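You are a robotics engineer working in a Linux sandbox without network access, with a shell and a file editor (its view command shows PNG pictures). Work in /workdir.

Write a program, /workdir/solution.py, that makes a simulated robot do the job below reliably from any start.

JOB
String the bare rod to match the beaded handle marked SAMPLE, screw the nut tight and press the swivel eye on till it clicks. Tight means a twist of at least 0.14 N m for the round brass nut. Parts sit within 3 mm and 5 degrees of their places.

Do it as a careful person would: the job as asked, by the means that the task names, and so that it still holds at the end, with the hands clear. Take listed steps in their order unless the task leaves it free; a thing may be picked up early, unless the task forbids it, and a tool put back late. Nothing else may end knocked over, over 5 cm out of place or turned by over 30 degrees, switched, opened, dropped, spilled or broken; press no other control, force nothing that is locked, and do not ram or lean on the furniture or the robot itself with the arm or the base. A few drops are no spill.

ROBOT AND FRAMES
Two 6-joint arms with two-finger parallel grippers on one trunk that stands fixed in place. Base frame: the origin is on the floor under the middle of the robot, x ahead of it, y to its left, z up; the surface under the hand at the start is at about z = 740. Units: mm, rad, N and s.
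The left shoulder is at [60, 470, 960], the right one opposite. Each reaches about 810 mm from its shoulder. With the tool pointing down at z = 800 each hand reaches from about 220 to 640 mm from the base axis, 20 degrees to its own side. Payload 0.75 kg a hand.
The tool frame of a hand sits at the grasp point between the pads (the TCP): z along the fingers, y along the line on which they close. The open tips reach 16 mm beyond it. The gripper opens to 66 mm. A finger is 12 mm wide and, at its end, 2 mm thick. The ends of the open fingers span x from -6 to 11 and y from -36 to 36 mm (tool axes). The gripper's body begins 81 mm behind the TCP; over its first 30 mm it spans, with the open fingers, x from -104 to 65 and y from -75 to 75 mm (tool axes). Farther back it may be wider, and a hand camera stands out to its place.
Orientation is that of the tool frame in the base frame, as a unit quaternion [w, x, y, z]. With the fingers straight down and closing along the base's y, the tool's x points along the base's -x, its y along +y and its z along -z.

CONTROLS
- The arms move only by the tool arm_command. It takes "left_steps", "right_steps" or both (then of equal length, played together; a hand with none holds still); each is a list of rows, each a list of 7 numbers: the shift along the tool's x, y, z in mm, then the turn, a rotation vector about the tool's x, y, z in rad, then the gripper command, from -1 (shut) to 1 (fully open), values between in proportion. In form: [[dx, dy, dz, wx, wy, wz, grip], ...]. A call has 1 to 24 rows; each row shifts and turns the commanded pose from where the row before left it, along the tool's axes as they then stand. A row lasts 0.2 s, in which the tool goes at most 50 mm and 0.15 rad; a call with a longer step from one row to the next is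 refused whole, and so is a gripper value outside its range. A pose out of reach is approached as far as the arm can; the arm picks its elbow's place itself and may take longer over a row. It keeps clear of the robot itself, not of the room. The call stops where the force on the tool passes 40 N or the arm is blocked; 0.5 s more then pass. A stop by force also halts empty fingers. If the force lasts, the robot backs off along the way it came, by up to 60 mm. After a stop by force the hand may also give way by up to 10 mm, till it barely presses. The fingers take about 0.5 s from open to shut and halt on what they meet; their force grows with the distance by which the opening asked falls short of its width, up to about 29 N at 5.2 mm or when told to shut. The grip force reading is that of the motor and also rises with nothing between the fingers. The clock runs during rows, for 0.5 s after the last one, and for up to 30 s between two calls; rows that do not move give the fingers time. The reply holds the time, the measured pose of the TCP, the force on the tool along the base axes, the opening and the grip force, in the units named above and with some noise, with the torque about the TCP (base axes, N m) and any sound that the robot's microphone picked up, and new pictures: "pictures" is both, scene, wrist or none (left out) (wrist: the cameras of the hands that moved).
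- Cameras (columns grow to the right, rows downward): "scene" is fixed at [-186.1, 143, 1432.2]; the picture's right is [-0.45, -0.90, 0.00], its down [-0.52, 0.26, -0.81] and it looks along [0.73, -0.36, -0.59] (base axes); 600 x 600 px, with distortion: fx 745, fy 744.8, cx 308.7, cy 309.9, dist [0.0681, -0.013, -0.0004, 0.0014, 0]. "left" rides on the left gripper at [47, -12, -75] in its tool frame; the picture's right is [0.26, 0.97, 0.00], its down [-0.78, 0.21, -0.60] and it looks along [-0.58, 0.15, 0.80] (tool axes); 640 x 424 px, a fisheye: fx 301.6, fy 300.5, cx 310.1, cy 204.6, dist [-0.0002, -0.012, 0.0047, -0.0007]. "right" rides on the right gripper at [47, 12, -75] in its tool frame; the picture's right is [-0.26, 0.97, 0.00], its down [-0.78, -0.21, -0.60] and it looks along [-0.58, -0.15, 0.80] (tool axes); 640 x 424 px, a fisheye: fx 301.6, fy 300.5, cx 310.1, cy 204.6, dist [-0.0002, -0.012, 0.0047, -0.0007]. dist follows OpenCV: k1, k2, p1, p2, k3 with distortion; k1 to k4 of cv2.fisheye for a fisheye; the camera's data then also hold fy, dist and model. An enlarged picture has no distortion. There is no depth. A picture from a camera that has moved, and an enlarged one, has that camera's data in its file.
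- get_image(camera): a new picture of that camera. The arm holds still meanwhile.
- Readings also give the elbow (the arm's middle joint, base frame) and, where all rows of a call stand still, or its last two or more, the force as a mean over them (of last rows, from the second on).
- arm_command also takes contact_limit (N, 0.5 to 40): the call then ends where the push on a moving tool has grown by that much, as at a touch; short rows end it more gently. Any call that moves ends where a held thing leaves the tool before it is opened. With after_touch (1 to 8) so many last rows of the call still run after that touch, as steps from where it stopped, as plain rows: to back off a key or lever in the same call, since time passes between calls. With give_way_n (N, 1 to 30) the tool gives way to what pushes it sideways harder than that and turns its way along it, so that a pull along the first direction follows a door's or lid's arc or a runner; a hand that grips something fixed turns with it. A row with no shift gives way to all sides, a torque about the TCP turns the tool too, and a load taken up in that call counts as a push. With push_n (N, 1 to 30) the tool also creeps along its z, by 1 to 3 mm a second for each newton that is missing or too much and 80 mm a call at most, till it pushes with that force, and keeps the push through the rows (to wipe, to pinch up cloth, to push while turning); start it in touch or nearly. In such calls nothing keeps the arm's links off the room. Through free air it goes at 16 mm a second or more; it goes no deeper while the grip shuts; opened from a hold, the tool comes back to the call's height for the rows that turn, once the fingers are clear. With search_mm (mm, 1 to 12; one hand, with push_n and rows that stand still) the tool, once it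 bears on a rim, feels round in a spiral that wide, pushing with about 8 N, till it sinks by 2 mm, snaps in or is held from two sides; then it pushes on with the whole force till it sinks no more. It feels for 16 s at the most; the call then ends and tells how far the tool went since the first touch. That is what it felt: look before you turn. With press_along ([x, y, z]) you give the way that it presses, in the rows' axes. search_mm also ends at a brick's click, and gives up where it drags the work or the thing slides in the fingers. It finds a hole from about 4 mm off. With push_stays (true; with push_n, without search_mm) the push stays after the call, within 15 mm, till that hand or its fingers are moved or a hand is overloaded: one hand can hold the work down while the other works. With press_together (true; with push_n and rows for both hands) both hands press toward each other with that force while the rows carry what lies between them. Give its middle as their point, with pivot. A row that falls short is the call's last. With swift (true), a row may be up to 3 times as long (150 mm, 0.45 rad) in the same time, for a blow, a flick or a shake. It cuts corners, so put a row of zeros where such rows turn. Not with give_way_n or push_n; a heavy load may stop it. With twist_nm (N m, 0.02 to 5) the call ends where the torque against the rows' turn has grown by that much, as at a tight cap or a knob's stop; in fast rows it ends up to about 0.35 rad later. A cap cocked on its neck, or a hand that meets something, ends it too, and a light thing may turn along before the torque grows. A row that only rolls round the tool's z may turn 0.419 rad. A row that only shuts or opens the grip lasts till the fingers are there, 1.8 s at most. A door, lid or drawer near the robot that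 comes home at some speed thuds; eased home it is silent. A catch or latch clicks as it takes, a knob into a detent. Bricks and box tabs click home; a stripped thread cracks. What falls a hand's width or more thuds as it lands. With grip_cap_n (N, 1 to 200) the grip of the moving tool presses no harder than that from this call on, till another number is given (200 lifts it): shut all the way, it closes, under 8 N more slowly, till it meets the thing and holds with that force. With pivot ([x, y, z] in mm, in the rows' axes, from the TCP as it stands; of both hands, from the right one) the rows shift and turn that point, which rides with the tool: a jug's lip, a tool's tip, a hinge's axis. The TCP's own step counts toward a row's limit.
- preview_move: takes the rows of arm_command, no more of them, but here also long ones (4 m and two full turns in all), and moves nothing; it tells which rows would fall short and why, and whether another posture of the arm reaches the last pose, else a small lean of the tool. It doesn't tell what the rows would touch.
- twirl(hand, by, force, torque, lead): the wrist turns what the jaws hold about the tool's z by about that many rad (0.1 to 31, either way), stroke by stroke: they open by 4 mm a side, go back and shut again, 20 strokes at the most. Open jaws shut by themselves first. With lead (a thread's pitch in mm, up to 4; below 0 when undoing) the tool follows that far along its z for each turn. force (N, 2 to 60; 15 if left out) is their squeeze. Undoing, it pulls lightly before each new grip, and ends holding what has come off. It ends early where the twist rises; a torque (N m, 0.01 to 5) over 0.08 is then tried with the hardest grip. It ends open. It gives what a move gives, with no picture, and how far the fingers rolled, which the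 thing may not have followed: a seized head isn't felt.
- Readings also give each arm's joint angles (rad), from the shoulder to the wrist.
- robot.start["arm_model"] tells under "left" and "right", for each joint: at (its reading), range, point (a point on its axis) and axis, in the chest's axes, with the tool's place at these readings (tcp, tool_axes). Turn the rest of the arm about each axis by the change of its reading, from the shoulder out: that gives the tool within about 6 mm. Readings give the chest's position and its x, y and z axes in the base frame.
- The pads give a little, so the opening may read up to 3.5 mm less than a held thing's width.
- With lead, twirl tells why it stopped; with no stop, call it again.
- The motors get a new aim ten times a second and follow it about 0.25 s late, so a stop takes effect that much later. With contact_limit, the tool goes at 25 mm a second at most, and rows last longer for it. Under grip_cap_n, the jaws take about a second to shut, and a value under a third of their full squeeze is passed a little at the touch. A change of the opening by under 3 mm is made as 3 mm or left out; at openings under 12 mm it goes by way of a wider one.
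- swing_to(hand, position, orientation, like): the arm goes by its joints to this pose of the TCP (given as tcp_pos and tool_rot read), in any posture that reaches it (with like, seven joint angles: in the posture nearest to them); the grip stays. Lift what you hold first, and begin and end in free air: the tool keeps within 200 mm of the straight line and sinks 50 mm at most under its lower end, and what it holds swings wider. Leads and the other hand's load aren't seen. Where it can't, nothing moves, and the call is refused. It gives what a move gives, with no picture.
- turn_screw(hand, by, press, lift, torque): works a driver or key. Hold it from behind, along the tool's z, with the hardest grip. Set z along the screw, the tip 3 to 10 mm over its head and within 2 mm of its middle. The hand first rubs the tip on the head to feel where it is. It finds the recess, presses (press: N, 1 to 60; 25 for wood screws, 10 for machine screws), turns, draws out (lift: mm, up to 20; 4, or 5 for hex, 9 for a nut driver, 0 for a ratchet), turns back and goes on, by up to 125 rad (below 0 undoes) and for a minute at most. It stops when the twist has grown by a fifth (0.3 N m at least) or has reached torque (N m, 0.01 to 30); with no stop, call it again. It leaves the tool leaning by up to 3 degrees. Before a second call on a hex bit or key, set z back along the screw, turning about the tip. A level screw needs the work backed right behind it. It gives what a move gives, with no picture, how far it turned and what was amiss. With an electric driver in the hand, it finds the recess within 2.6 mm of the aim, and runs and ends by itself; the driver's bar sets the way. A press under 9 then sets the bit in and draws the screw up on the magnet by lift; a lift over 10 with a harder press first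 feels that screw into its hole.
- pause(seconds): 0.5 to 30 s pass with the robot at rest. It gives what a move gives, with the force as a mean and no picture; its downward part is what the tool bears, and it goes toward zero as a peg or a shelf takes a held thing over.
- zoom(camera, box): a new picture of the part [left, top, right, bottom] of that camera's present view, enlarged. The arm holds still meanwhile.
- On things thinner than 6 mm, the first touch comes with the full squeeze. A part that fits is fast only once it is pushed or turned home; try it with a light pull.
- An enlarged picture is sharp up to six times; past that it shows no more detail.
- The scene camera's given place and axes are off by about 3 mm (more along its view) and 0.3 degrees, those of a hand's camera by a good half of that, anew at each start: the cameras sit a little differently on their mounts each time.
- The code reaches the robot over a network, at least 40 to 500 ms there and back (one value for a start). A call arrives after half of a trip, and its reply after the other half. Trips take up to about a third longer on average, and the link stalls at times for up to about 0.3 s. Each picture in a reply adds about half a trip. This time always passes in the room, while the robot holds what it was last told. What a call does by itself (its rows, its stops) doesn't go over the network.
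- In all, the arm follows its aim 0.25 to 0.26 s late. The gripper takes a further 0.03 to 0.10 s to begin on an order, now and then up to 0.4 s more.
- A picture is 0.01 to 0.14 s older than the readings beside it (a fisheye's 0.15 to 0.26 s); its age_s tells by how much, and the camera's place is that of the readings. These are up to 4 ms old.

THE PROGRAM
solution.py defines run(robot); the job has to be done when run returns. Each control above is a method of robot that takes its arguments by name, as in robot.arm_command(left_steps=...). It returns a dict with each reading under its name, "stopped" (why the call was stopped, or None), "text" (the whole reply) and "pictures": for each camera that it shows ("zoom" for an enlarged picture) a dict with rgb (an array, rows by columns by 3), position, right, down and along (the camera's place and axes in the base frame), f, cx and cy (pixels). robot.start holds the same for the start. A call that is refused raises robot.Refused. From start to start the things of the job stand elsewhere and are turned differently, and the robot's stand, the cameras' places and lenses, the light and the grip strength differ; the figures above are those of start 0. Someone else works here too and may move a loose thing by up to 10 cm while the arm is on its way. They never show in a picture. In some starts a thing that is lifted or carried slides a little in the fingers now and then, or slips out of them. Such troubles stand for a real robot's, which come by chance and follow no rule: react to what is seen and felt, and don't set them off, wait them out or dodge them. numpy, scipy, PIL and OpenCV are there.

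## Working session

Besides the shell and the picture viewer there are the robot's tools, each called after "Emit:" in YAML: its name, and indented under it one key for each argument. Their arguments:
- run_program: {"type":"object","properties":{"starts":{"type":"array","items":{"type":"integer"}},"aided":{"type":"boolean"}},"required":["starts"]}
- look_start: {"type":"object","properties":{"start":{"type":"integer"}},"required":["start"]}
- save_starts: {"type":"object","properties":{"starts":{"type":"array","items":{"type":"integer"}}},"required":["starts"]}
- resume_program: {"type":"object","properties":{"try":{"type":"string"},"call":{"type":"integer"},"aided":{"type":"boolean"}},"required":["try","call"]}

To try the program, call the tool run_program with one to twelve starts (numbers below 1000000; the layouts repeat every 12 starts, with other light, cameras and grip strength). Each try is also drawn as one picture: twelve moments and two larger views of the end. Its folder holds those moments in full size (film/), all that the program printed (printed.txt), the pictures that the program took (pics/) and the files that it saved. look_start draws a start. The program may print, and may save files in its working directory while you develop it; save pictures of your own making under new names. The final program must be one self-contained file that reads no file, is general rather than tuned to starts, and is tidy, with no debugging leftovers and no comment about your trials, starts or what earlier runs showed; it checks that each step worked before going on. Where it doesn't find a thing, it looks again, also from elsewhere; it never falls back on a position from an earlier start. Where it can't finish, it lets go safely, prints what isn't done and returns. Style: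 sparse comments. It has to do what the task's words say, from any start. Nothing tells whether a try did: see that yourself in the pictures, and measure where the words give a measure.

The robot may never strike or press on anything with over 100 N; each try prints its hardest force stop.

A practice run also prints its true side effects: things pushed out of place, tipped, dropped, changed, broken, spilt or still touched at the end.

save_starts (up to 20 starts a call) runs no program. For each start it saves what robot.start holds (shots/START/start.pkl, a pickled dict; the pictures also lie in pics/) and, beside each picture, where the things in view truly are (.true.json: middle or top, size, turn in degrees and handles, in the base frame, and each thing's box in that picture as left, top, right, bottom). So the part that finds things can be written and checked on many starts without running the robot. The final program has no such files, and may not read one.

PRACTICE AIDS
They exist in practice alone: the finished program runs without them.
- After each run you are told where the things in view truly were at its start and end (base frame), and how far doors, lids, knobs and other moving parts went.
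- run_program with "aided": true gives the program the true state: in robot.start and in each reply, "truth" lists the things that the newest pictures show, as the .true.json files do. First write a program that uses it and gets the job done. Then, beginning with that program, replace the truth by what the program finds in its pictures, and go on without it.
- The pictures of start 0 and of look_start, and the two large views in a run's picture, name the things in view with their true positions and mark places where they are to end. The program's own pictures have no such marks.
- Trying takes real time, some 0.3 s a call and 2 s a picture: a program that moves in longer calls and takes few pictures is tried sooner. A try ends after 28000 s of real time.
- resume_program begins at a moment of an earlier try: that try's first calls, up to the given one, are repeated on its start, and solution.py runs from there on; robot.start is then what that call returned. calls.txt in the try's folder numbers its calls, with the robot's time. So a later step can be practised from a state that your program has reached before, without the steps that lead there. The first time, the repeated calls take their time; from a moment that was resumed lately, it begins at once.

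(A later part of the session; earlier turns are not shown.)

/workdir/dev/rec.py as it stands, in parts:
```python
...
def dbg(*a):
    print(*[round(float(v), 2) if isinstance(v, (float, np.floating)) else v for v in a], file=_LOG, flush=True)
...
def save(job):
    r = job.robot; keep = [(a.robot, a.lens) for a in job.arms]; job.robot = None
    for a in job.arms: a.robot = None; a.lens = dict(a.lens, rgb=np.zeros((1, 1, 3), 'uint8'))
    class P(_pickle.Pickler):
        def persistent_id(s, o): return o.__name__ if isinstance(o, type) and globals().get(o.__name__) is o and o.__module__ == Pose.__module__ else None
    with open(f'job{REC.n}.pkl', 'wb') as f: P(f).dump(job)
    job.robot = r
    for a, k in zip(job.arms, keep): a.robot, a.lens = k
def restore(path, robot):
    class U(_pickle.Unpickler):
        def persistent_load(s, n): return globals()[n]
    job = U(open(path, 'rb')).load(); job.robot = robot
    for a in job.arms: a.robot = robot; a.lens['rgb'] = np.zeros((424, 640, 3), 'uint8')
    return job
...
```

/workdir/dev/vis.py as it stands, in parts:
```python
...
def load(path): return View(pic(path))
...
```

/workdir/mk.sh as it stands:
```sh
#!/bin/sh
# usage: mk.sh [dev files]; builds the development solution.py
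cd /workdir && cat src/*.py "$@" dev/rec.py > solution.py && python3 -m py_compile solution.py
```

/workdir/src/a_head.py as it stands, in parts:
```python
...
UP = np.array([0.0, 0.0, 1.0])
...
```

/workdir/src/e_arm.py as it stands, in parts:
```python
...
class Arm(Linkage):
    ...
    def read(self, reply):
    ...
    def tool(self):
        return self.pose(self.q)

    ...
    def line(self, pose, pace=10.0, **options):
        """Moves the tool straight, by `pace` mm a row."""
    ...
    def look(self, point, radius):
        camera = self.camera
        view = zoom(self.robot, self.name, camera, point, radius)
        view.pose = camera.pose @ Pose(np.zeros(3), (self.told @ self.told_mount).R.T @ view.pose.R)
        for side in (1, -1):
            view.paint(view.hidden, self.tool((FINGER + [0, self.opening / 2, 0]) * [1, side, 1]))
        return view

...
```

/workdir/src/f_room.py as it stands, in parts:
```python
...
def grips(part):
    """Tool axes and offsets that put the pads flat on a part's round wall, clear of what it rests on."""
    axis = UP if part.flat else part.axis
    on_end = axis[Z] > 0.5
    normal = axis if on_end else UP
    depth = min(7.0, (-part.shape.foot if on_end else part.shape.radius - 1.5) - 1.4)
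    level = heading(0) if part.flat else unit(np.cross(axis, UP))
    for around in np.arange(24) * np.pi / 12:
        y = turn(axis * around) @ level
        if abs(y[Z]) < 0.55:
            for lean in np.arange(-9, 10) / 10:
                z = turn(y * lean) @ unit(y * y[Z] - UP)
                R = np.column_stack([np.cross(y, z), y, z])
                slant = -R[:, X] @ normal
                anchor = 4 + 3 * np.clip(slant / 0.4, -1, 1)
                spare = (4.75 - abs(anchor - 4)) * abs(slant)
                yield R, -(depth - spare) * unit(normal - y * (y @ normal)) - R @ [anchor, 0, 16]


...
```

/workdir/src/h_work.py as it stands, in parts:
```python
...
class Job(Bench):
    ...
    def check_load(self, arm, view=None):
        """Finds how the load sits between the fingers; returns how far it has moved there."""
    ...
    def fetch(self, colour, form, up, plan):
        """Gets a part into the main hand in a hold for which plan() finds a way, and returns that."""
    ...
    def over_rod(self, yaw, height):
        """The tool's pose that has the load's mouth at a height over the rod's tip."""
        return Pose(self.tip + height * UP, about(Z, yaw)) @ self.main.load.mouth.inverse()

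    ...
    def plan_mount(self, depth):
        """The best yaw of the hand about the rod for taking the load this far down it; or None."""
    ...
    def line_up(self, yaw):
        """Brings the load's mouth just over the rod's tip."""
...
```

Emit:
run_program:
  starts: [0,1,2,3]
  aided: true

```text
start 0: the program ran to its end; ended at 546 s after 359 calls; force stops 0; side effects: none; picture: runs/012_start0/film.png
truly, at the start (base frame, mm): brass end cup middle [644.0, -267.0, 746.0], turned -97.0 degrees; brown bead middle [392.0, -328.0, 749.0], turned 155.0 degrees; cream spacer middle [551.0, -338.0, 744.0], turned 40.0 degrees; black bead middle [630.0, -212.0, 749.0], turned 133.0 degrees; teal spacer middle [294.0, -385.0, 744.0], turned -106.0 degrees; long red bead middle [591.0, -464.0, 763.0], turned -78.0 degrees; teal spacer middle [259.0, -187.0, 744.0], turned -104.0 degrees; black bead middle [536.0, -635.0, 749.0], turned -150.0 degrees; cream spacer middle [516.0, -129.0, 752.0], turned -31.0 degrees; brown bead middle [444.0, -400.0, 757.0], turned -37.0 degrees; brass end cup middle [455.0, -525.0, 754.0], turned 90.0 degrees; round brass nut middle [574.0, -259.0, 744.0], turned -22.0 degrees; swivel eye middle [573.0, 78.0, 746.0], turned 134.0 degrees; bare handle rod middle [465.0, -270.0, 860.0], turned -90.0 degrees; letter e type block middle [445.0, 143.0, 764.0], turned -90.0 degrees; letter m type block middle [445.0, 195.0, 764.0], turned -90.0 degrees
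truly, at the end (base frame, mm): brass end cup middle [465.0, -270.0, 801.0], turned -53.0 degrees; brown bead middle [466.0, -270.0, 816.0], turned -176.0 degrees; cream spacer middle [465.0, -270.0, 918.0], turned 93.0 degrees; black bead middle [465.0, -270.0, 905.0], turned 129.0 degrees; teal spacer middle [466.0, -270.0, 855.0], turned -12.0 degrees; long red bead middle [465.0, -270.0, 873.0], turned -22.0 degrees; teal spacer middle [465.0, -270.0, 892.0], turned -33.0 degrees; black bead middle [465.0, -270.0, 842.0], turned -93.0 degrees; cream spacer middle [466.0, -270.0, 829.0], turned -51.0 degrees; brown bead middle [465.0, -270.0, 931.0], turned -26.0 degrees; brass end cup middle [465.0, -270.0, 946.0], turned 131.0 degrees; round brass nut middle [574.0, -259.0, 744.0], turned -22.0 degrees; swivel eye middle [573.0, 78.0, 746.0], turned 134.0 degrees; blue clamp frame middle [415.0, 450.0, 756.0], turned -90.0 degrees; frame rest middle [415.0, 450.0, 747.0], turned -90.0 degrees; pink spacer middle [515.0, -465.0, 752.0], turned 90.0 degrees

start 1: the program crashed; ended at 1345 s after 813 calls; force stops 0; side effects: none; picture: runs/012_start1/film.png
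truly, at the start (base frame, mm): brass end cup middle [283.0, 138.0, 746.0], turned 96.0 degrees; brown bead middle [533.0, -165.0, 749.0], turned 23.0 degrees; cream spacer middle [303.0, 81.0, 744.0], turned -96.0 degrees; black bead middle [559.0, -70.0, 749.0], turned -55.0 degrees; teal spacer middle [439.0, -155.0, 744.0], turned -41.0 degrees; long red bead middle [584.0, 72.0, 763.0], turned 175.0 degrees; teal spacer middle [517.0, 134.0, 752.0], turned 145.0 degrees; black bead middle [370.0, -233.0, 757.0], turned 0.0 degrees; cream spacer middle [357.0, 82.0, 744.0], turned -58.0 degrees; brown bead middle [365.0, -100.0, 749.0], turned -101.0 degrees; brass end cup middle [395.0, -352.0, 754.0], turned 91.0 degrees; round brass nut middle [498.0, -417.0, 744.0], turned -89.0 degrees; swivel eye middle [408.0, -11.0, 746.0], turned 95.0 degrees; letter e type block middle [445.0, 343.0, 764.0], turned -90.0 degrees; yellow bead middle [483.0, 91.0, 757.0], turned 71.0 degrees; bare handle rod middle [465.0, -70.0, 860.0], turned -90.0 degrees
truly, at the end (base frame, mm): 
Traceback (most recent call last):
  File "solution.py", line 1625, in run
    try: _run(REC)
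         ~~~~^^^^^
  File "solution.py", line 1576, in run
    job.attempt(job.string, *details)
    ~~~~~~~~~~~^^^^^^^^^^^^^^^^^^^^^^
  File "solution.py", line 1569, in attempt
    raise Stuck(reason)
<run_path>.Stuck: no good hold was found

start 2: the program ran to its end; ended at 707 s after 404 calls; force stops 0; side effects: none; picture: runs/012_start2/film.png
truly, at the start (base frame, mm): brass end cup middle [343.0, 77.0, 746.0], turned 125.0 degrees; brown bead middle [280.0, -179.0, 749.0], turned -138.0 degrees; cream spacer middle [599.0, -13.0, 752.0], turned 162.0 degrees; black bead middle [342.0, -168.0, 749.0], turned -20.0 degrees; teal spacer middle [553.0, -36.0, 750.0], turned 98.0 degrees; long red bead middle [477.0, -74.0, 755.0], turned -153.0 degrees; teal spacer middle [649.0, -118.0, 744.0], turned 97.0 degrees; black bead middle [730.0, -302.0, 749.0], turned 12.0 degrees; cream spacer middle [391.0, -213.0, 744.0], turned 14.0 degrees; brown bead middle [402.0, 155.0, 749.0], turned 11.0 degrees; brass end cup middle [456.0, -440.0, 754.0], turned 89.0 degrees; round brass nut middle [600.0, -165.0, 744.0], turned -104.0 degrees; swivel eye middle [466.0, -219.0, 749.0], turned 165.0 degrees; bare handle rod middle [465.0, -170.0, 860.0], turned -90.0 degrees; yellow bead middle [486.0, 7.0, 757.0], turned 83.0 degrees; letter e type block middle [445.0, 243.0, 764.0], turned -90.0 degrees
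truly, at the end (base frame, mm): brass end cup middle [465.0, -170.0, 801.0], turned 103.0 degrees; brown bead middle [465.0, -170.0, 816.0], turned -44.0 degrees; cream spacer middle [466.0, -170.0, 918.0], turned 173.0 degrees; black bead middle [465.0, -170.0, 842.0], turned -72.0 degrees; teal spacer middle [465.0, -170.0, 855.0], turned 108.0 degrees; long red bead middle [465.0, -169.0, 873.0], turned 28.0 degrees; teal spacer middle [465.0, -170.0, 892.0], turned 114.0 degrees; black bead middle [465.0, -170.0, 905.0], turned 78.0 degrees; cream spacer middle [465.0, -170.0, 829.0], turned -160.0 degrees; brown bead middle [465.0, -170.0, 931.0], turned 33.0 degrees; brass end cup middle [465.0, -170.0, 946.0], turned 126.0 degrees; round brass nut middle [600.0, -165.0, 744.0], turned -104.0 degrees; swivel eye middle [466.0, -219.0, 749.0], turned 165.0 degrees; blue clamp frame middle [415.0, 550.0, 756.0], turned -90.0 degrees; frame rest middle [415.0, 550.0, 747.0], turned -90.0 degrees; type holder middle [553.0, 550.0, 758.0], turned -90.0 degrees

start 3: the program crashed; ended at 533 s after 314 calls; force stops 0; side effects: none; picture: runs/012_start3/film.png
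truly, at the start (base frame, mm): brass end cup middle [309.0, 0.0, 750.0], turned -15.0 degrees; brown bead middle [543.0, -201.0, 749.0], turned -6.0 degrees; cream spacer middle [451.0, -50.0, 752.0], turned 100.0 degrees; black bead middle [592.0, -85.0, 749.0], turned 4.0 degrees; teal spacer middle [354.0, -477.0, 744.0], turned -9.0 degrees; long red bead middle [530.0, -429.0, 763.0], turned 63.0 degrees; teal spacer middle [391.0, -202.0, 744.0], turned -71.0 degrees; black bead middle [344.0, -265.0, 749.0], turned -117.0 degrees; cream spacer middle [680.0, -408.0, 744.0], turned 48.0 degrees; brown bead middle [675.0, -150.0, 749.0], turned 76.0 degrees; brass end cup middle [455.0, -425.0, 754.0], turned 90.0 degrees; round brass nut middle [488.0, -506.0, 744.0], turned 12.0 degrees; swivel eye middle [345.0, 163.0, 746.0], turned -15.0 degrees; bare handle rod middle [465.0, -170.0, 860.0], turned -90.0 degrees; bead board middle [405.0, 8.0, 744.0], turned -80.0 degrees; letter e type block middle [445.0, 243.0, 764.0], turned -90.0 degrees
truly, at the end (base frame, mm): brass end cup middle [465.0, -170.0, 801.0], turned 152.0 degrees; brown bead middle [465.0, -170.0, 816.0], turned 24.0 degrees; cream spacer middle [465.0, -171.0, 829.0], turned 86.0 degrees; black bead middle [465.0, -170.0, 905.0], turned -107.0 degrees; teal spacer middle [465.0, -170.0, 855.0], turned 118.0 degrees; long red bead middle [465.0, -170.0, 873.0], turned 58.0 degrees; teal spacer middle [465.0, -170.0, 892.0], turned -107.0 degrees; black bead middle [465.0, -170.0, 842.0], turned 176.0 degrees; cream spacer middle [465.0, -170.0, 918.0], turned 85.0 degrees; brown bead middle [675.0, -150.0, 749.0], turned 76.0 degrees; brass end cup middle [455.0, -425.0, 754.0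], turned 90.0 degrees; round brass nut middle [488.0, -506.0, 744.0], turned 12.0 degrees; swivel eye middle [345.0, 163.0, 746.0], turned -15.0 degrees; blue clamp frame middle [415.0, 550.0, 756.0], turned -90.0 degrees; frame rest middle [415.0, 550.0, 747.0], turned -90.0 degrees; type holder middle [553.0, 550.0, 758.0], turned -90.0 degrees
Traceback (most recent call last):
  File "solution.py", line 1625, in run
    try: _run(REC)
         ~~~~^^^^^
  File "solution.py", line 1576, in run
    job.attempt(job.string, *details)
    ~~~~~~~~~~~^^^^^^^^^^^^^^^^^^^^^^
  File "solution.py", line 1569, in attempt
    raise Stuck(reason)
<run_path>.Stuck: the brown bead can't be reached
```

```bash
cd /workdir && for k in 0 1 2 3; do echo "--- $k"; grep -E "SETBACK|== fetch|real|#|put" runs/012_start$k/trace.txt | cut -c1-150 | head -70; done; ls runs/012_start0
```

```text
--- 0
== fetch brass cup [ 644.29 -267.89  750.16] 0.78 call 32 t 92.1
SETBACK 36 that is the other cup
== fetch brass cup [ 462.27 -531.02  750.4 ] 0.89 call 36 t 105.7
SETBACK 40 the brass cup is not where it was
== fetch brass cup [ 646.77 -267.42  745.94] 0.67 call 40 t 120.2
  # 67 arm_command heard: thud
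== fetch brown bead [ 395.39 -329.25  749.81] 0.8 call 69 t 166.9
== fetch cream spacer [ 523.08 -131.9   749.48] 0.73 call 95 t 201.2
SETBACK 99 the cream spacer is not where it was
== fetch cream spacer [ 561.12 -110.82  752.16] 0.84 call 99 t 207.1
  # 123 arm_command heard: thud
== fetch black bead [ 539.68 -637.61  750.  ] 0.73 call 125 t 237.8
== fetch teal spacer [ 293.53 -382.53  749.59] 0.8 call 153 t 273.1
== fetch red bead [ 610.27 -478.38  751.16] 0.85 call 179 t 304.6
SETBACK 181 the red bead is not where it was
== fetch red bead [ 591.86 -463.89  761.41] 0.96 call 183 t 313.1
== fetch teal spacer [ 259.46 -185.42  748.96] 0.81 call 209 t 348.3
== fetch black bead [ 633.08 -213.56  750.82] 0.71 call 238 t 382.6
== fetch cream spacer [ 513.6  -466.07  741.1 ] 0.7 call 268 t 420.3
SETBACK 270 the cream spacer is not where it was
== fetch cream spacer [ 549.43 -336.4   749.98] 0.59 call 270 t 424.8
== fetch brown bead [ 455.48 -408.77  749.13] 0.88 call 299 t 465.2
== fetch brass cup [ 456.67 -525.93  757.25] 0.67 call 328 t 501.5
real 744.68 cpu 100.89
--- 1
== fetch brass cup [ 401.38 -353.22  750.09] 0.81 call 36 t 121.3
  put [ 519.81 -486.69  755.47] [ 0.17  0.95  1.39 -0.6   0.99 -1.02]
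== fetch brass cup [ 520.48 -496.79  747.93] 0.9 call 56 t 153.6
  put [ 572.91 -557.9   756.04] [-0.32  1.01  1.22  0.52  0.89  1.45]
== fetch brass cup [ 577.66 -553.73  746.29] 0.9 call 74 t 181.4
  put [ 576.77 -439.03  759.48] [-0.03  0.92  1.35  0.34  0.69 -1.05]
== fetch brass cup [ 576.21 -438.79  746.04] 0.9 call 92 t 208.8
  put [ 618.03 -375.75  758.74] [ 0.18  1.06  1.05 -0.05  0.83  0.2 ]
== fetch brass cup [ 618.04 -376.53  746.21] 0.9 call 110 t 235.4
  put [ 625.08 -495.73  759.05] [-0.06  1.01  1.17  0.03  0.66 -0.08]
SETBACK 128 no good hold was found
== fetch brass cup [ 624.68 -496.6   745.98] 0.9 call 128 t 264.0
  put [ 608.75 -303.69  758.6 ] [ 0.29  1.03  1.13 -0.01  0.69  0.04]
== fetch brass cup [ 608.08 -304.79  746.09] 0.9 call 149 t 296.0
  put [ 634.05 -600.39  758.85] [-0.23  1.08  1.03 -0.01  0.74  0.05]
== fetch brass cup [ 630.9  -599.93  745.97] 0.9 call 168 t 328.0
  put [ 648.35 -431.83  758.98] [ 0.11  1.05  1.12 -0.25  0.61  0.55]
== fetch brass cup [ 647.99 -432.83  745.84] 0.9 call 186 t 356.2
  put [ 464.27 -464.95  760.3 ] [ 0.2   0.79  1.66 -0.54  0.85  2.16]
== fetch brass cup [ 465.24 -463.82  745.85] 0.9 call 205 t 387.9
  put [337.06  19.69 756.43] [ 1.14  1.    1.24 -0.41  0.61 -2.22]
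SETBACK 225 no good hold was found
== fetch brass cup [346.47  25.57 747.52] 0.9 call 225 t 423.5
  put [ 664.07 -535.87  758.99] [-0.09  1.1   1.   -0.11  0.67  0.24]
== fetch brass cup [ 663.15 -535.03  746.  ] 0.9 call 247 t 466.5
  put [ 343.73 -151.27  759.72] [ 0.68  0.74  1.76  0.69  0.59 -1.73]
== fetch brass cup [ 345.93 -150.42  746.23] 0.9 call 267 t 500.4
  put [346.32 -40.54 755.66] [0.83 0.91 1.45 0.75 0.63 1.55]
== fetch brass cup [345.86 -31.26 747.31] 0.9 call 287 t 535.1
  put [346.26  24.72 759.76] [ 1.13  1.08  1.02 -0.3   0.87  1.04]
== fetch brass cup [344.71  25.94 746.65] 0.9 call 308 t 568.1
  put [ 665.   -351.47  758.69] [ 0.18  1.18  0.82  0.02  0.85 -0.09]
SETBACK 329 no good hold was found
== fetch brass cup [ 664.08 -352.    746.19] 0.9 call 329 t 606.5
  put [ 423.69 -422.73  759.7 ] [-0.09  0.69  1.86  0.62  0.72 -2.16]
== fetch brass cup [ 426.71 -423.63  745.58] 0.9 call 350 t 640.6
  put [ 474.05 -486.5   756.11] [-0.21  0.87  1.5   0.42  1.01  0.83]
== fetch brass cup [ 471.83 -481.57  746.32] 0.9 call 369 t 669.9
  put [ 536.28 -508.65  755.93] [-0.25  0.98  1.26  0.46  1.05  1.06]
== fetch brass cup [ 535.64 -504.41  746.73] 0.9 call 387 t 699.1
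  put [ 574.21 -554.18  757.31] [-0.02  0.99  1.25 -0.52  0.86 -1.52]
== fetch brass cup [ 578.27 -560.39  746.56] 0.9 call 407 t 727.6
  put [ 633.59 -608.68  758.69] [-0.21  1.09  1.   -0.13  0.76  0.39]
SETBACK 426 no good hold was found
== fetch brass cup [ 634.38 -608.39  746.28] 0.9 call 426 t 756.1
  put [ 568.32 -616.11  758.93] [-0.18  0.94  1.34 -0.49  0.66  1.23]
== fetch brass cup [ 568.48 -615.13  745.57] 0.9 call 444 t 783.9
  put [ 608.81 -559.62  758.62] [-0.21  1.    1.19  0.2   0.7  -0.61]
== fetch brass cup [ 608.16 -560.82  746.48] 0.9 call 462 t 810.1
  put [ 568.89 -616.48  758.58] [-0.23  0.93  1.32 -0.25  0.65  0.74]
== fetch brass cup [ 569.08 -616.8   746.04] 0.9 call 484 t 840.2
  put [ 617.33 -559.58  759.08] [-0.21  1.02  1.14  0.22  0.73 -0.62]
== fetch brass cup [ 615.71 -558.06  746.  ] 0.9 call 502 t 867.0
  put [ 649.75 -496.52  758.83] [-0.03  1.08  1.01 -0.09  0.75  0.29]
SETBACK 520 no good hold was found
== fetch brass cup [ 648.8  -496.98  745.71] 0.9 call 520 t 894.5
  put [ 560.32 -559.4   759.23] [-0.32  0.92  1.38  0.55  0.74 -1.49]
== fetch brass cup [ 561.88 -560.14  745.86] 0.9 call 539 t 924.3
  put [ 610.73 -603.05  756.99] [-0.16  1.01  1.2  -0.39  0.64 -2.23]
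== fetch brass cup [ 617.13 -609.41  746.43] 0.9 call 558 t 953.5
  put [ 544.21 -487.42  758.93] [-0.19  0.88  1.46  0.56  0.75 -1.64]
== fetch brass cup [ 545.35 -488.52  746.24] 0.9 call 578 t 984.8
  put [ 566.08 -545.85  755.96] [-0.    0.97  1.29 -0.54  0.85 -1.48]
== fetch brass cup [ 569.2  -552.02  746.41] 0.9 call 597 t 1013.3
  put [ 596.02 -610.    756.09] [-0.15  1.01  1.19 -0.48  0.74 -1.92]
SETBACK 616 no good hold was found
== fetch brass cup [ 599.68 -616.3   746.52] 0.9 call 616 t 1043.0
  put [ 576.71 -423.28  759.76] [ 0.    0.92  1.34  0.34  0.71 -1.02]
== fetch brass cup [ 576.53 -423.77  745.53] 0.9 call 634 t 1073.0
  put [ 633.26 -375.14  758.68] [ 0.12  1.07  1.05  0.17  0.76 -0.51]
--- 2
== fetch brass cup [340.01  76.55 748.86] 0.82 call 37 t 147.9
  # 62 arm_command heard: thud
== fetch brown bead [ 280.88 -180.66  749.98] 0.81 call 64 t 180.7
== fetch cream spacer [ 387.7  -211.36  749.7 ] 0.8 call 92 t 213.1
== fetch black bead [ 338.43 -165.27  747.01] 0.72 call 119 t 247.4
  # 144 arm_command heard: thud
== fetch teal spacer [553.45 -35.97 749.36] 0.76 call 146 t 278.9
  # 177 arm_command heard: thud
== fetch red bead [483.11 -77.23 750.29] 0.88 call 179 t 326.9
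== fetch teal spacer [ 642.55 -114.94  749.48] 0.8 call 210 t 369.2
== fetch black bead [ 729.   -300.69  745.81] 0.84 call 251 t 434.4
== fetch cream spacer [599.93 -10.87 751.92] 0.82 call 283 t 482.6
SETBACK 291 the cream spacer is not where it was
== fetch cream spacer [678.66 430.81 748.11] 0.51 call 292 t 502.8
SETBACK 298 the cream spacer is not where it was
== fetch cream spacer [527.23   7.01 748.9 ] 0.64 call 317 t 540.9
== fetch brown bead [400.33 155.03 748.99] 0.81 call 348 t 627.3
== fetch brass cup [ 462.88 -446.15  751.87] 0.88 call 377 t 670.5
real 1023.67 cpu 222.97
--- 3
== fetch brass cup [303.73   0.13 750.2 ] 0.76 call 35 t 91.6
== fetch brown bead [ 537.19 -199.71  749.21] 0.78 call 64 t 133.2
== fetch cream spacer [447.79 -50.1  749.77] 0.75 call 94 t 175.8
== fetch black bead [ 338.22 -263.54  750.23] 0.68 call 123 t 210.4
== fetch teal spacer [ 345.22 -471.63  749.22] 0.78 call 150 t 244.4
  # 175 arm_command heard: thud
== fetch red bead [ 535.   -439.04  751.02] 0.9 call 177 t 279.3
== fetch teal spacer [ 382.44 -198.42  749.59] 0.78 call 205 t 315.5
== fetch black bead [585.4  -84.2  749.35] 0.72 call 233 t 352.3
== fetch cream spacer [ 668.84 -402.81  748.73] 0.8 call 264 t 400.9
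== fetch brown bead [ 668.05 -148.63  749.94] 0.71 call 292 t 437.6
SETBACK 293 the brown bead can't be reached
== fetch brown bead [ 668.89 -147.62  744.83] 0.88 call 295 t 447.0
SETBACK 296 the brown bead can't be reached
== fetch brown bead [ 668.39 -147.79  745.33] 0.85 call 298 t 460.1
SETBACK 299 the brown bead can't be reached
== fetch brown bead [ 668.51 -146.88  744.92] 0.85 call 301 t 473.1
SETBACK 302 the brown bead can't be reached
== fetch brown bead [ 669.58 -147.87  744.41] 0.86 call 304 t 486.1
SETBACK 305 the brown bead can't be reached
== fetch brown bead [ 668.21 -147.01  744.54] 0.85 call 307 t 499.2
SETBACK 308 the brown bead can't be reached
== fetch brown bead [ 669.77 -147.09  744.89] 0.85 call 310 t 511.0
SETBACK 311 the brown bead can't be reached
== fetch brown bead [ 668.98 -146.75  744.27] 0.86 call 313 t 524.0
SETBACK 314 the brown bead can't be reached
real 679.07 cpu 105.78
calls.txt
film
film.png
job125.pkl
job153.pkl
job179.pkl
job209.pkl
job238.pkl
job268.pkl
job299.pkl
job326.pkl
job358.pkl
job359.pkl
job69.pkl
job95.pkl
log.pkl
pics
printed.txt
solution.py
trace.txt
```

View /workdir/runs/012_start0/film.png

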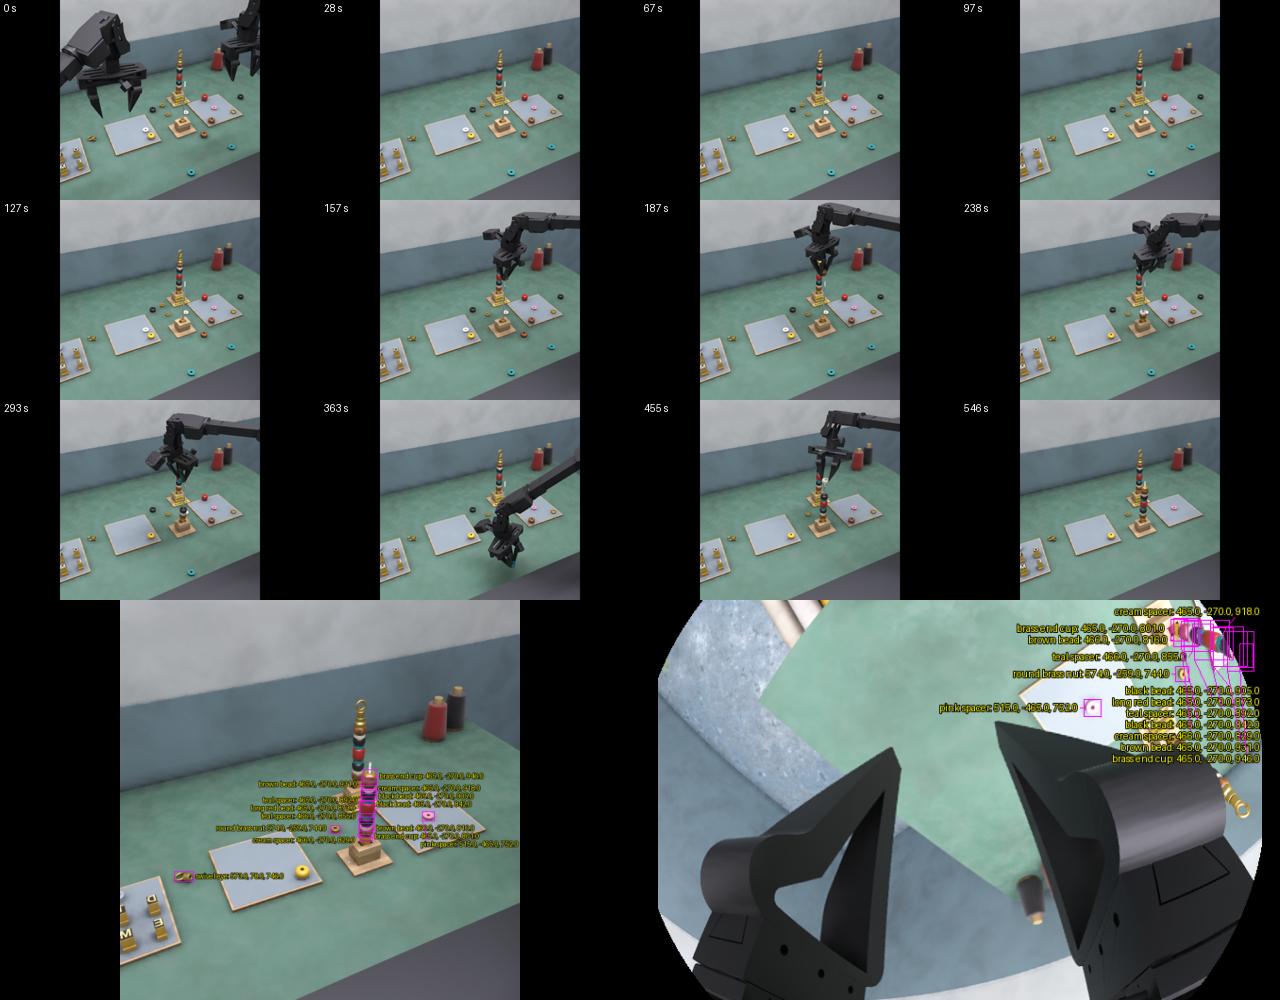

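```bash
cd /workdir
python3 - <<'E'
p='src/f_room.py'; s=open(p).read()
s=s.replace("""                anchor = 4 + 3 * np.clip(slant / 0.4, -1, 1)
""","""                anchor = (1.5 if part.form == "nut" else 4) + 3 * np.clip(slant / 0.4, -1, 1)
""")
open(p,'w').write(s)
E
cat > dev/e7.py <<'E'
def true_of(robot, *names):
    r = robot.get_image(camera='scene')
    return [{k: v for k, v in t.items() if k not in ('box', 'size')} for t in r.get('truth', []) if any(n in t['name'] for n in names)]
def run(robot):
    job = restore('/workdir/runs/012_start0/job359.pkl', robot)
    arm = job.main
    yaw = job.fetch("brass", "nut", 0, lambda: job.plan_mount(19))
    dbg('yaw', yaw, 'hold', arm.load.pose.p, arm.load.pose.z)
    job.line_up(yaw)
    save(job)
    mouth = arm.load.mouth.p
    dbg(true_of(robot, 'nut', 'rod'))
    for height in (1, -1, -3, -5, -7, -9):
        pose = job.over_rod(yaw, height)
        arm.line(pose, 2.5, learn=0, rest=3)
        dbg('  down', REC.n, height, arm.tool(mouth) - pose(mouth), arm.force, arm.moment, arm.opening)
        job.check_load(arm)
        dbg(true_of(robot, 'nut', 'rod'))
        save(job)
E
./mk.sh dev/e7.py; cat shots/0/pics/*scene*.true.json | head -c 1200
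```

```text
{"time_s": 0.0, "things": [{"name": "brass end cup", "centre": [644.0, -267.0, 746.0], "size": [24.0, 23.0, 12.0], "yaw": -97.0, "tilt": 0, "foot_top_z": [740.0, 752.0], "box": [299, 309, 315, 323]}, {"name": "brown bead", "centre": [392.0, -328.0, 749.0], "size": [28.0, 27.0, 18.0], "yaw": 155.0, "tilt": 0, "foot_top_z": [740.0, 758.0], "box": [421, 393, 443, 415]}, {"name": "cream spacer", "centre": [551.0, -338.0, 744.0], "size": [25.0, 24.0, 8.0], "yaw": 40.0, "tilt": 0, "foot_top_z": [740.0, 748.0], "box": [372, 331, 385, 345]}, {"name": "black bead", "centre": [630.0, -212.0, 749.0], "size": [28.0, 27.0, 18.0], "yaw": 133.0, "tilt": 0, "foot_top_z": [740.0, 758.0], "box": [269, 320, 288, 338]}, {"name": "teal spacer", "centre": [294.0, -385.0, 744.0], "size": [25.0, 24.0, 8.0], "yaw": -106.0, "tilt": 0, "foot_top_z": [740.0, 748.0], "box": [503, 432, 525, 450]}, {"name": "long red bead", "centre": [591.0, -464.0, 763.0], "size": [28.0, 27.0, 30.0], "yaw": -78.0, "tilt": 0, "foot_top_z": [748.0, 778.0], "box": [424, 281, 444, 304]}, {"name": "teal spacer", "centre": [259.0, -187.0, 744.0], "size": [25.0, 24.0, 8.0], "yaw": -104.0, "tilt": 0, "foot_top_z": [740.0, 748.0], "box"
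```

Emit:
resume_program:
  try: "012_start0"
  call: 359
  aided: true

```text
start 0: the program ran to its end; ended at 589 s after 41 calls; force stops 0; side effects: hd nut is still touched; picture: runs/013_start0/film.png
truly, at the start (base frame, mm): brass end cup middle [644.0, -267.0, 746.0], turned -97.0 degrees; brown bead middle [392.0, -328.0, 749.0], turned 155.0 degrees; cream spacer middle [551.0, -338.0, 744.0], turned 40.0 degrees; black bead middle [630.0, -212.0, 749.0], turned 133.0 degrees; teal spacer middle [294.0, -385.0, 744.0], turned -106.0 degrees; long red bead middle [591.0, -464.0, 763.0], turned -78.0 degrees; teal spacer middle [259.0, -187.0, 744.0], turned -104.0 degrees; black bead middle [536.0, -635.0, 749.0], turned -150.0 degrees; cream spacer middle [516.0, -129.0, 752.0], turned -31.0 degrees; brown bead middle [444.0, -400.0, 757.0], turned -37.0 degrees; brass end cup middle [455.0, -525.0, 754.0], turned 90.0 degrees; round brass nut middle [574.0, -259.0, 744.0], turned -22.0 degrees; swivel eye middle [573.0, 78.0, 746.0], turned 134.0 degrees; bare handle rod middle [465.0, -270.0, 860.0], turned -90.0 degrees; letter e type block middle [445.0, 143.0, 764.0], turned -90.0 degrees; letter m type block middle [445.0, 195.0, 764.0], turned -90.0 degrees
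truly, at the end (base frame, mm): brass end cup middle [465.0, -270.0, 801.0], turned -53.0 degrees; brown bead middle [466.0, -270.0, 816.0], turned -176.0 degrees; cream spacer middle [465.0, -270.0, 918.0], turned 93.0 degrees; black bead middle [465.0, -270.0, 905.0], turned 129.0 degrees; teal spacer middle [466.0, -270.0, 855.0], turned -12.0 degrees; long red bead middle [465.0, -270.0, 873.0], turned -22.0 degrees; teal spacer middle [465.0, -270.0, 892.0], turned -33.0 degrees; black bead middle [465.0, -270.0, 842.0], turned -93.0 degrees; cream spacer middle [466.0, -270.0, 829.0], turned -51.0 degrees; brown bead middle [465.0, -270.0, 931.0], turned -26.0 degrees; brass end cup middle [465.0, -270.0, 946.0], turned 131.0 degrees; round brass nut middle [465.0, -270.0, 967.0], turned -10.0 degrees; swivel eye middle [573.0, 78.0, 746.0], turned 134.0 degrees; bare handle rod middle [465.0, -270.0, 860.0], turned -90.0 degrees; finished sample handle middle [650.0, -355.0, 875.0], turned -90.0 degrees; yellow bead middle [469.0, -132.0, 757.0], turned 88.0 degrees
```

```bash
cd /workdir && cut -c1-330 runs/013_start0/trace.txt; ls runs/013_start0/pics | tail -20; cat runs/013_start0/calls.txt | tail -25
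```

```text
== fetch brass nut [ 578.24 -260.48  747.27] 0.78 call 0 t 0
  grasp right 1.69 36.0 [0.36 1.25 0.65 0.06 1.32 0.61] lean 0.1
  note 3 brass nut [ 576. -259.  745.] 0.72;
  inspect 3 brass nut 0.72 [ 576.3  -258.98  745.1 ] [-1.95  1.5  -2.17] 0.64
   calib [-0.58  0.27 -0.75  1.14  0.5   3.22] [ 2.95 -0.46 -1.1 ] [ 576.26 -259.    745.04] raised 0
  grasp right 1.84 36.0 [0.37 1.25 0.66 0.06 1.31 0.61] lean 0.1
  inspect 5 brass nut 0.9 [ 576.21 -259.13  744.88] [-0.05 -0.13 -0.16] 1.0
   calib [-0.57  0.28 -0.76  1.12  0.47  3.26] [ 2.89 -0.5  -1.1 ] [ 576.2  -259.13  744.85] raised 0
  grasp right 1.82 36.0 [0.37 1.25 0.66 0.06 1.31 0.61] lean 0.1
  inspect 7 brass nut 0.92 [ 576.74 -258.98  744.97] [0.55 0.15 0.12] 0.81
   calib [-0.55  0.3  -0.75  1.1   0.42  3.29] [ 2.77 -0.56 -0.99] [ 576.68 -259.    744.92] raised 0
   settle [-0.36 -0.19 -0.26]
   settle [ 0.63  0.11 -1.09]
   settle [ 0.68  0.   -0.28]
  closed 12 18.4 [ 1.72 -0.18 12.85]
  load 14 0.91 18.4 [ 1.95  0.18 12.97] [0.23 0.18 0.12] 0.27 [ 0.08  0.   -1.  ]
yaw -0.06 hold [ 1.95  0.18 12.97] [ 0.08  0.   -1.  ]
  load 16 0.79 18.4 [ 1.96  0.05 13.01] [ 0.01 -0.13  0.04] 0.04 [ 0.08  0.   -1.  ]
  tip 16 0.89 [ 467.52 -270.84  972.48] [-0.14 -0.38 -0.45] [ 0.01 -0.    1.  ]
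   calib [-0.55  0.3  -0.76  1.1   0.42  3.3 ] [ 2.78 -0.53 -0.99] [ 467.49 -270.76  972.76] [ 467.47 -270.79  972.76]
  load 18 0.76 18.4 [ 1.89  0.03 12.87] [-0.07 -0.02 -0.14] 0.08 [ 0.09  0.   -1.  ]
  tip 18 0.88 [ 467.74 -270.98  972.49] [ 0.27 -0.19 -0.27] [ 0.01 -0.    1.  ]
   calib [-0.55  0.3  -0.76  1.09  0.42  3.31] [ 2.77 -0.53 -0.99] [ 467.59 -270.86  972.7 ] [ 467.68 -270.94  972.73]
   settle [0.12 2.   1.7 ]
   settle [-0.87  0.32  0.12]
   settle [-0.62  0.28 -0.81]
[{'name': 'round brass nut', 'centre': [464.0, -270.0, 978.0], 'yaw': -10.0, 'tilt': 1, 'foot_top_z': [974.0, 983.0]}, {'name': 'bare handle rod', 'centre': [465.0, -270.0, 860.0], 'yaw': -90.0, 'tilt': 0, 'foot_top_z': [748.0, 972.0]}]
  down 24 1 [-0.36  0.27 -0.12] [-1.8 -1.   1.6] [-0.06  0.27 -0.01] 18.4
  load 25 0.59 18.4 [ 1.96  0.12 12.85] [ 0.07  0.09 -0.02] 0.09 [ 0.08  0.   -1.  ]
[{'name': 'round brass nut', 'centre': [465.0, -270.0, 977.0], 'yaw': -10.0, 'tilt': 1, 'foot_top_z': [972.0, 982.0]}, {'name': 'bare handle rod', 'centre': [465.0, -270.0, 860.0], 'yaw': -90.0, 'tilt': 0, 'foot_top_z': [748.0, 972.0]}]
  down 27 -1 [ 0.51  1.23 -0.49] [2.1 1.  2.9] [-0.19  0.21  0.02] 18.4
  load 28 0.56 18.4 [ 2.07  0.08 13.05] [ 0.11 -0.04  0.2 ] 0.08 [ 0.08  0.   -1.  ]
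[{'name': 'round brass nut', 'centre': [465.0, -269.0, 975.0], 'yaw': -10.0, 'tilt': 1, 'foot_top_z': [970.0, 979.0]}, {'name': 'bare handle rod', 'centre': [465.0, -270.0, 860.0], 'yaw': -90.0, 'tilt': 0, 'foot_top_z': [748.0, 972.0]}]
  down 30 -3 [ 0.02  1.04 -0.7 ] [10.2  5.2  1.7] [-0.09  0.24 -0.01] 18.4
  load 31 0.56 18.4 [ 2.05  0.11 12.95] [-0.03  0.03 -0.1 ] 0.01 [ 0.08  0.   -1.  ]
[{'name': 'round brass nut', 'centre': [465.0, -269.0, 973.0], 'yaw': -10.0, 'tilt': 1, 'foot_top_z': [968.0, 978.0]}, {'name': 'bare handle rod', 'centre': [465.0, -270.0, 860.0], 'yaw': -90.0, 'tilt': 0, 'foot_top_z': [748.0, 972.0]}]
  down 33 -5 [-0.16  1.08  0.51] [9.  3.3 0.8] [-0.13  0.24  0.03] 18.4
  load 34 0.56 18.4 [ 1.98 -0.05 12.88] [-0.07 -0.15 -0.07] 0.08 [ 0.08  0.   -1.  ]
[{'name': 'round brass nut', 'centre': [465.0, -269.0, 972.0], 'yaw': -10.0, 'tilt': 1, 'foot_top_z': [967.0, 977.0]}, {'name': 'bare handle rod', 'centre': [465.0, -270.0, 860.0], 'yaw': -90.0, 'tilt': 0, 'foot_top_z': [748.0, 972.0]}]
  down 36 -7 [-0.11  1.1   1.26] [ 0.7 -0.1  2.5] [-0.16  0.12  0.02] 18.4
  load 37 0.56 18.4 [ 2.01  0.07 12.88] [0.03 0.12 0.  ] 0.1 [ 0.09  0.   -1.  ]
[{'name': 'round brass nut', 'centre': [465.0, -269.0, 970.0], 'yaw': -9.0, 'tilt': 1, 'foot_top_z': [966.0, 975.0]}, {'name': 'bare handle rod', 'centre': [465.0, -270.0, 860.0], 'yaw': -90.0, 'tilt': 0, 'foot_top_z': [748.0, 972.0]}]
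  down 39 -9 [-0.1   0.04 -0.23] [-1.7 -1.2  0.8] [ 0.07 -0.08 -0.04] 18.4
  load 40 0.59 18.4 [ 2.13  0.06 12.94] [ 0.12 -0.01  0.06] 0.21 [ 0.08  0.   -1.  ]
[{'name': 'round brass nut', 'centre': [465.0, -270.0, 967.0], 'yaw': -10.0, 'tilt': 1, 'foot_top_z': [962.0, 972.0]}, {'name': 'bare handle rod', 'centre': [465.0, -270.0, 860.0], 'yaw': -90.0, 'tilt': 0, 'foot_top_z': [748.0, 972.0]}]
real 74.72 cpu 5.76
431_zoom.json
431_zoom.png
432_scene.json
432_scene.png
434_zoom.json
434_zoom.png
435_scene.json
435_scene.png
437_zoom.json
437_zoom.png
438_scene.json
438_scene.png
440_zoom.json
440_zoom.png
441_scene.json
441_scene.png
443_zoom.json
443_zoom.png
444_scene.json
444_scene.png
376 571.8 s arm_command
377 571.9 s zoom
378 573.6 s arm_command
379 574.8 s arm_command
380 575.8 s arm_command
381 576.8 s arm_command
382 576.9 s get_image
383 578.4 s arm_command
384 578.5 s zoom
385 578.9 s get_image
386 580.3 s arm_command
387 580.4 s zoom
388 580.8 s get_image
389 582.2 s arm_command
390 582.3 s zoom
391 582.7 s get_image
392 584.1 s arm_command
393 584.2 s zoom
394 584.6 s get_image
395 586.3 s arm_command
396 586.4 s zoom
397 586.8 s get_image
398 588.4 s arm_command
399 588.5 s zoom
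400 588.8 s get_image
```

```bash
cd /workdir && ls runs/013_start0/*.pkl && cat > dev/tr.py <<'E'
def true_of(robot, *names):
    r = robot.get_image(camera='scene')
    return [(t['name'][-6:], t['centre'], t['yaw'], t['tilt'], t['foot_top_z']) for t in r.get('truth', []) if any(n in t['name'] for n in names)]
E
cat > dev/e7.py <<'E'
def run(robot):
    job = restore('/workdir/runs/013_start0/job41.pkl', robot)
    arm = job.main
    yaw = -0.06
    mouth = arm.load.mouth.p
    for height in (-11, -13, -15, -17, -19, -21, -23):
        pose = job.over_rod(yaw, height)
        arm.line(pose, 2.5, learn=0, rest=3)
        dbg('  down', REC.n, height, arm.tool(mouth) - pose(mouth), arm.force, arm.moment, arm.opening)
        job.check_load(arm)
        dbg(true_of(robot, 'nut', 'rod'))
        save(job)
E
./mk.sh dev/tr.py dev/e7.py
```

```text
runs/013_start0/job22.pkl
runs/013_start0/job26.pkl
runs/013_start0/job29.pkl
runs/013_start0/job32.pkl
runs/013_start0/job35.pkl
runs/013_start0/job38.pkl
runs/013_start0/job41.pkl
runs/013_start0/log.pkl
```

Emit:
resume_program:
  try: "013_start0"
  call: 400
  aided: true

```text
start 0: the program ran to its end; ended at 605 s after 21 calls; force stops 0; side effects: hd nut is still touched; picture: runs/014_start0/film.png
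truly, at the start (base frame, mm): brass end cup middle [644.0, -267.0, 746.0], turned -97.0 degrees; brown bead middle [392.0, -328.0, 749.0], turned 155.0 degrees; cream spacer middle [551.0, -338.0, 744.0], turned 40.0 degrees; black bead middle [630.0, -212.0, 749.0], turned 133.0 degrees; teal spacer middle [294.0, -385.0, 744.0], turned -106.0 degrees; long red bead middle [591.0, -464.0, 763.0], turned -78.0 degrees; teal spacer middle [259.0, -187.0, 744.0], turned -104.0 degrees; black bead middle [536.0, -635.0, 749.0], turned -150.0 degrees; cream spacer middle [516.0, -129.0, 752.0], turned -31.0 degrees; brown bead middle [444.0, -400.0, 757.0], turned -37.0 degrees; brass end cup middle [455.0, -525.0, 754.0], turned 90.0 degrees; round brass nut middle [574.0, -259.0, 744.0], turned -22.0 degrees; swivel eye middle [573.0, 78.0, 746.0], turned 134.0 degrees; bare handle rod middle [465.0, -270.0, 860.0], turned -90.0 degrees; letter e type block middle [445.0, 143.0, 764.0], turned -90.0 degrees; letter m type block middle [445.0, 195.0, 764.0], turned -90.0 degrees
truly, at the end (base frame, mm): brass end cup middle [466.0, -271.0, 801.0], turned -53.0 degrees; brown bead middle [466.0, -270.0, 816.0], turned -176.0 degrees; cream spacer middle [467.0, -271.0, 918.0], turned 93.0 degrees; black bead middle [467.0, -271.0, 905.0], turned 129.0 degrees; teal spacer middle [466.0, -270.0, 855.0], turned -12.0 degrees; long red bead middle [466.0, -270.0, 874.0], turned -22.0 degrees; teal spacer middle [466.0, -271.0, 892.0], turned -33.0 degrees; black bead middle [466.0, -270.0, 842.0], turned -92.0 degrees; cream spacer middle [466.0, -270.0, 829.0], turned -51.0 degrees; brown bead middle [467.0, -271.0, 931.0], turned -25.0 degrees; brass end cup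 middle [466.0, -271.0, 946.0], turned 131.0 degrees; round brass nut middle [467.0, -271.0, 963.0], turned -5.0 degrees; swivel eye middle [573.0, 78.0, 746.0], turned 134.0 degrees; bare handle rod middle [466.0, -270.0, 860.0], turned -90.0 degrees; finished sample handle middle [650.0, -355.0, 875.0], turned -90.0 degrees; yellow bead middle [469.0, -132.0, 757.0], turned 88.0 degrees
```

```bash
cd /workdir && cut -c1-330 runs/014_start0/trace.txt
```

```text
  down 1 -11 [0.07 0.15 0.62] [1.2 0.6 2.1] [-0.06  0.27 -0.03] 18.2
  load 2 0.6 18.2 [ 2.19  0.03 12.93] [ 0.06 -0.03 -0.  ] 0.26 [ 0.08  0.   -1.  ]
[('ss nut', [465.0, -270.0, 966.0], -6.0, 1, [961.0, 970.0]), ('le rod', [465.0, -270.0, 860.0], -90.0, 0, [748.0, 972.0])]
  down 4 -13 [-0.08  0.34  0.13] [ 0.9 -0.1  0.9] [-0.03  0.28  0.03] 18.4
  load 5 0.57 18.4 [ 2.22  0.01 12.91] [ 0.03 -0.02 -0.03] 0.15 [ 0.08  0.   -1.  ]
[('ss nut', [465.0, -270.0, 963.0], -6.0, 0, [959.0, 968.0]), ('le rod', [465.0, -270.0, 860.0], -90.0, 0, [748.0, 972.0])]
  down 7 -15 [-0.08  0.23  1.85] [10.6  5.4  1.2] [0.   0.24 0.  ] 18.2
  load 8 0.54 18.2 [ 2.01 -0.04 12.9 ] [-0.21 -0.04 -0.  ] 0.98 [ 0.06  0.   -1.  ]
[('ss nut', [465.0, -270.0, 963.0], -6.0, 0, [959.0, 968.0]), ('le rod', [465.0, -270.0, 860.0], -90.0, 0, [748.0, 972.0])]
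  down 10 -17 [ 0.45 -0.45  3.83] [10.2  4.2  2.8] [-0.07  0.32 -0.01] 18.2
  load 11 0.5 18.2 [ 2.1  -0.   12.78] [ 0.09  0.03 -0.12] 1.06 [ 0.04  0.01 -1.  ]
[('ss nut', [465.0, -271.0, 963.0], -6.0, 0, [959.0, 968.0]), ('le rod', [465.0, -270.0, 860.0], -90.0, 0, [748.0, 972.0])]
  down 13 -19 [1.58 0.02 5.78] [9.4 4.  5.3] [-0.08  0.3  -0.03] 18.2
  load 14 0.42 18.2 [ 2.06  0.03 12.94] [-0.04  0.04  0.16] 1.99 [ 0.01  0.01 -1.  ]
[('ss nut', [466.0, -270.0, 963.0], -6.0, 0, [959.0, 968.0]), ('le rod', [466.0, -270.0, 860.0], -90.0, 0, [748.0, 972.0])]
  down 16 -21 [1.97 0.28 7.53] [8.3 3.4 5.2] [-0.09  0.37 -0.02] 18.2
  load 17 0.47 18.2 [ 1.89  0.08 12.61] [-0.17  0.05 -0.33] 1.86 [-0.03  0.02 -1.  ]
[('ss nut', [467.0, -270.0, 963.0], -5.0, 0, [959.0, 968.0]), ('le rod', [466.0, -270.0, 860.0], -90.0, 1, [748.0, 972.0])]
  down 19 -23 [ 2.2  -0.09  9.75] [6.9 3.  7.4] [-0.12  0.34 -0.01] 18.2
  load 20 0.46 18.2 [ 1.97  0.09 12.61] [0.08 0.01 0.  ] 2.07 [-0.06  0.02 -1.  ]
[('ss nut', [467.0, -271.0, 963.0], -5.0, 1, [959.0, 968.0]), ('le rod', [466.0, -270.0, 860.0], -90.0, 1, [748.0, 972.0])]
real 132.69 cpu 2.45
```

```bash
cd /workdir && tail -22 runs/014_start0/calls.txt | head -13; cat > dev/e7.py <<'E'
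def run(robot):
    job = restore('/workdir/runs/013_start0/job41.pkl', robot)
    arm = job.main
    yaw = -0.06
    mouth = arm.load.mouth.p
    arm.line(job.over_rod(yaw, -15), 2.5, learn=0, rest=3)
    dbg(arm.q, arm.limits)
    for by in (1.5, 3, 6, 6, 6, 6, 6, 6, 6):
        r = arm.read(robot.twirl(hand=arm.name, by=by, force=15, torque=0.2, lead=1.0))
        dbg('  twirl', REC.n, r['t'], by, arm.tool(mouth) - job.tip, arm.q, arm.force, arm.moment, arm.opening)
        arm.look(job.tip - 12 * UP, 30)
        dbg(true_of(robot, 'nut', 'rod'))
E
./mk.sh dev/tr.py dev/e7.py
```

```text
400 588.8 s get_image
401 590.3 s arm_command
402 590.4 s zoom
403 590.7 s get_image
404 592.4 s arm_command
405 592.5 s zoom
406 592.9 s get_image
407 594.3 s arm_command
408 594.4 s zoom
409 594.7 s get_image
410 596.4 s arm_command
411 596.5 s zoom
412 596.9 s get_image
```

Emit:
resume_program:
  try: "013_start0"
  call: 400
  aided: true

```text
start 0: the program ran to its end; ended at 901 s after 28 calls; force stops 0; side effects: none; picture: runs/015_start0/film.png
truly, at the start (base frame, mm): brass end cup middle [644.0, -267.0, 746.0], turned -97.0 degrees; brown bead middle [392.0, -328.0, 749.0], turned 155.0 degrees; cream spacer middle [551.0, -338.0, 744.0], turned 40.0 degrees; black bead middle [630.0, -212.0, 749.0], turned 133.0 degrees; teal spacer middle [294.0, -385.0, 744.0], turned -106.0 degrees; long red bead middle [591.0, -464.0, 763.0], turned -78.0 degrees; teal spacer middle [259.0, -187.0, 744.0], turned -104.0 degrees; black bead middle [536.0, -635.0, 749.0], turned -150.0 degrees; cream spacer middle [516.0, -129.0, 752.0], turned -31.0 degrees; brown bead middle [444.0, -400.0, 757.0], turned -37.0 degrees; brass end cup middle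 [455.0, -525.0, 754.0], turned 90.0 degrees; round brass nut middle [574.0, -259.0, 744.0], turned -22.0 degrees; swivel eye middle [573.0, 78.0, 746.0], turned 134.0 degrees; bare handle rod middle [465.0, -270.0, 860.0], turned -90.0 degrees; letter e type block middle [445.0, 143.0, 764.0], turned -90.0 degrees; letter m type block middle [445.0, 195.0, 764.0], turned -90.0 degrees
truly, at the end (base frame, mm): brass end cup middle [465.0, -271.0, 801.0], turned -55.0 degrees; brown bead middle [465.0, -270.0, 816.0], turned -178.0 degrees; cream spacer middle [464.0, -270.0, 919.0], turned 24.0 degrees; black bead middle [464.0, -270.0, 906.0], turned 60.0 degrees; teal spacer middle [465.0, -270.0, 855.0], turned -15.0 degrees; long red bead middle [465.0, -270.0, 874.0], turned -26.0 degrees; teal spacer middle [465.0, -270.0, 893.0], turned -38.0 degrees; black bead middle [465.0, -270.0, 842.0], turned -96.0 degrees; cream spacer middle [465.0, -270.0, 829.0], turned -54.0 degrees; brown bead middle [465.0, -270.0, 932.0], turned -126.0 degrees; brass end cup middle [464.0, -270.0, 947.0], turned -24.0 degrees; round brass nut middle [465.0, -270.0, 957.0], turned -124.0 degrees; swivel eye middle [573.0, 78.0, 746.0], turned 134.0 degrees; bare handle rod middle [465.0, -270.0, 860.0], turned -90.0 degrees; finished sample handle middle [650.0, -355.0, 875.0], turned -90.0 degrees; yellow bead middle [469.0, -132.0, 757.0], turned 88.0 degrees
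```

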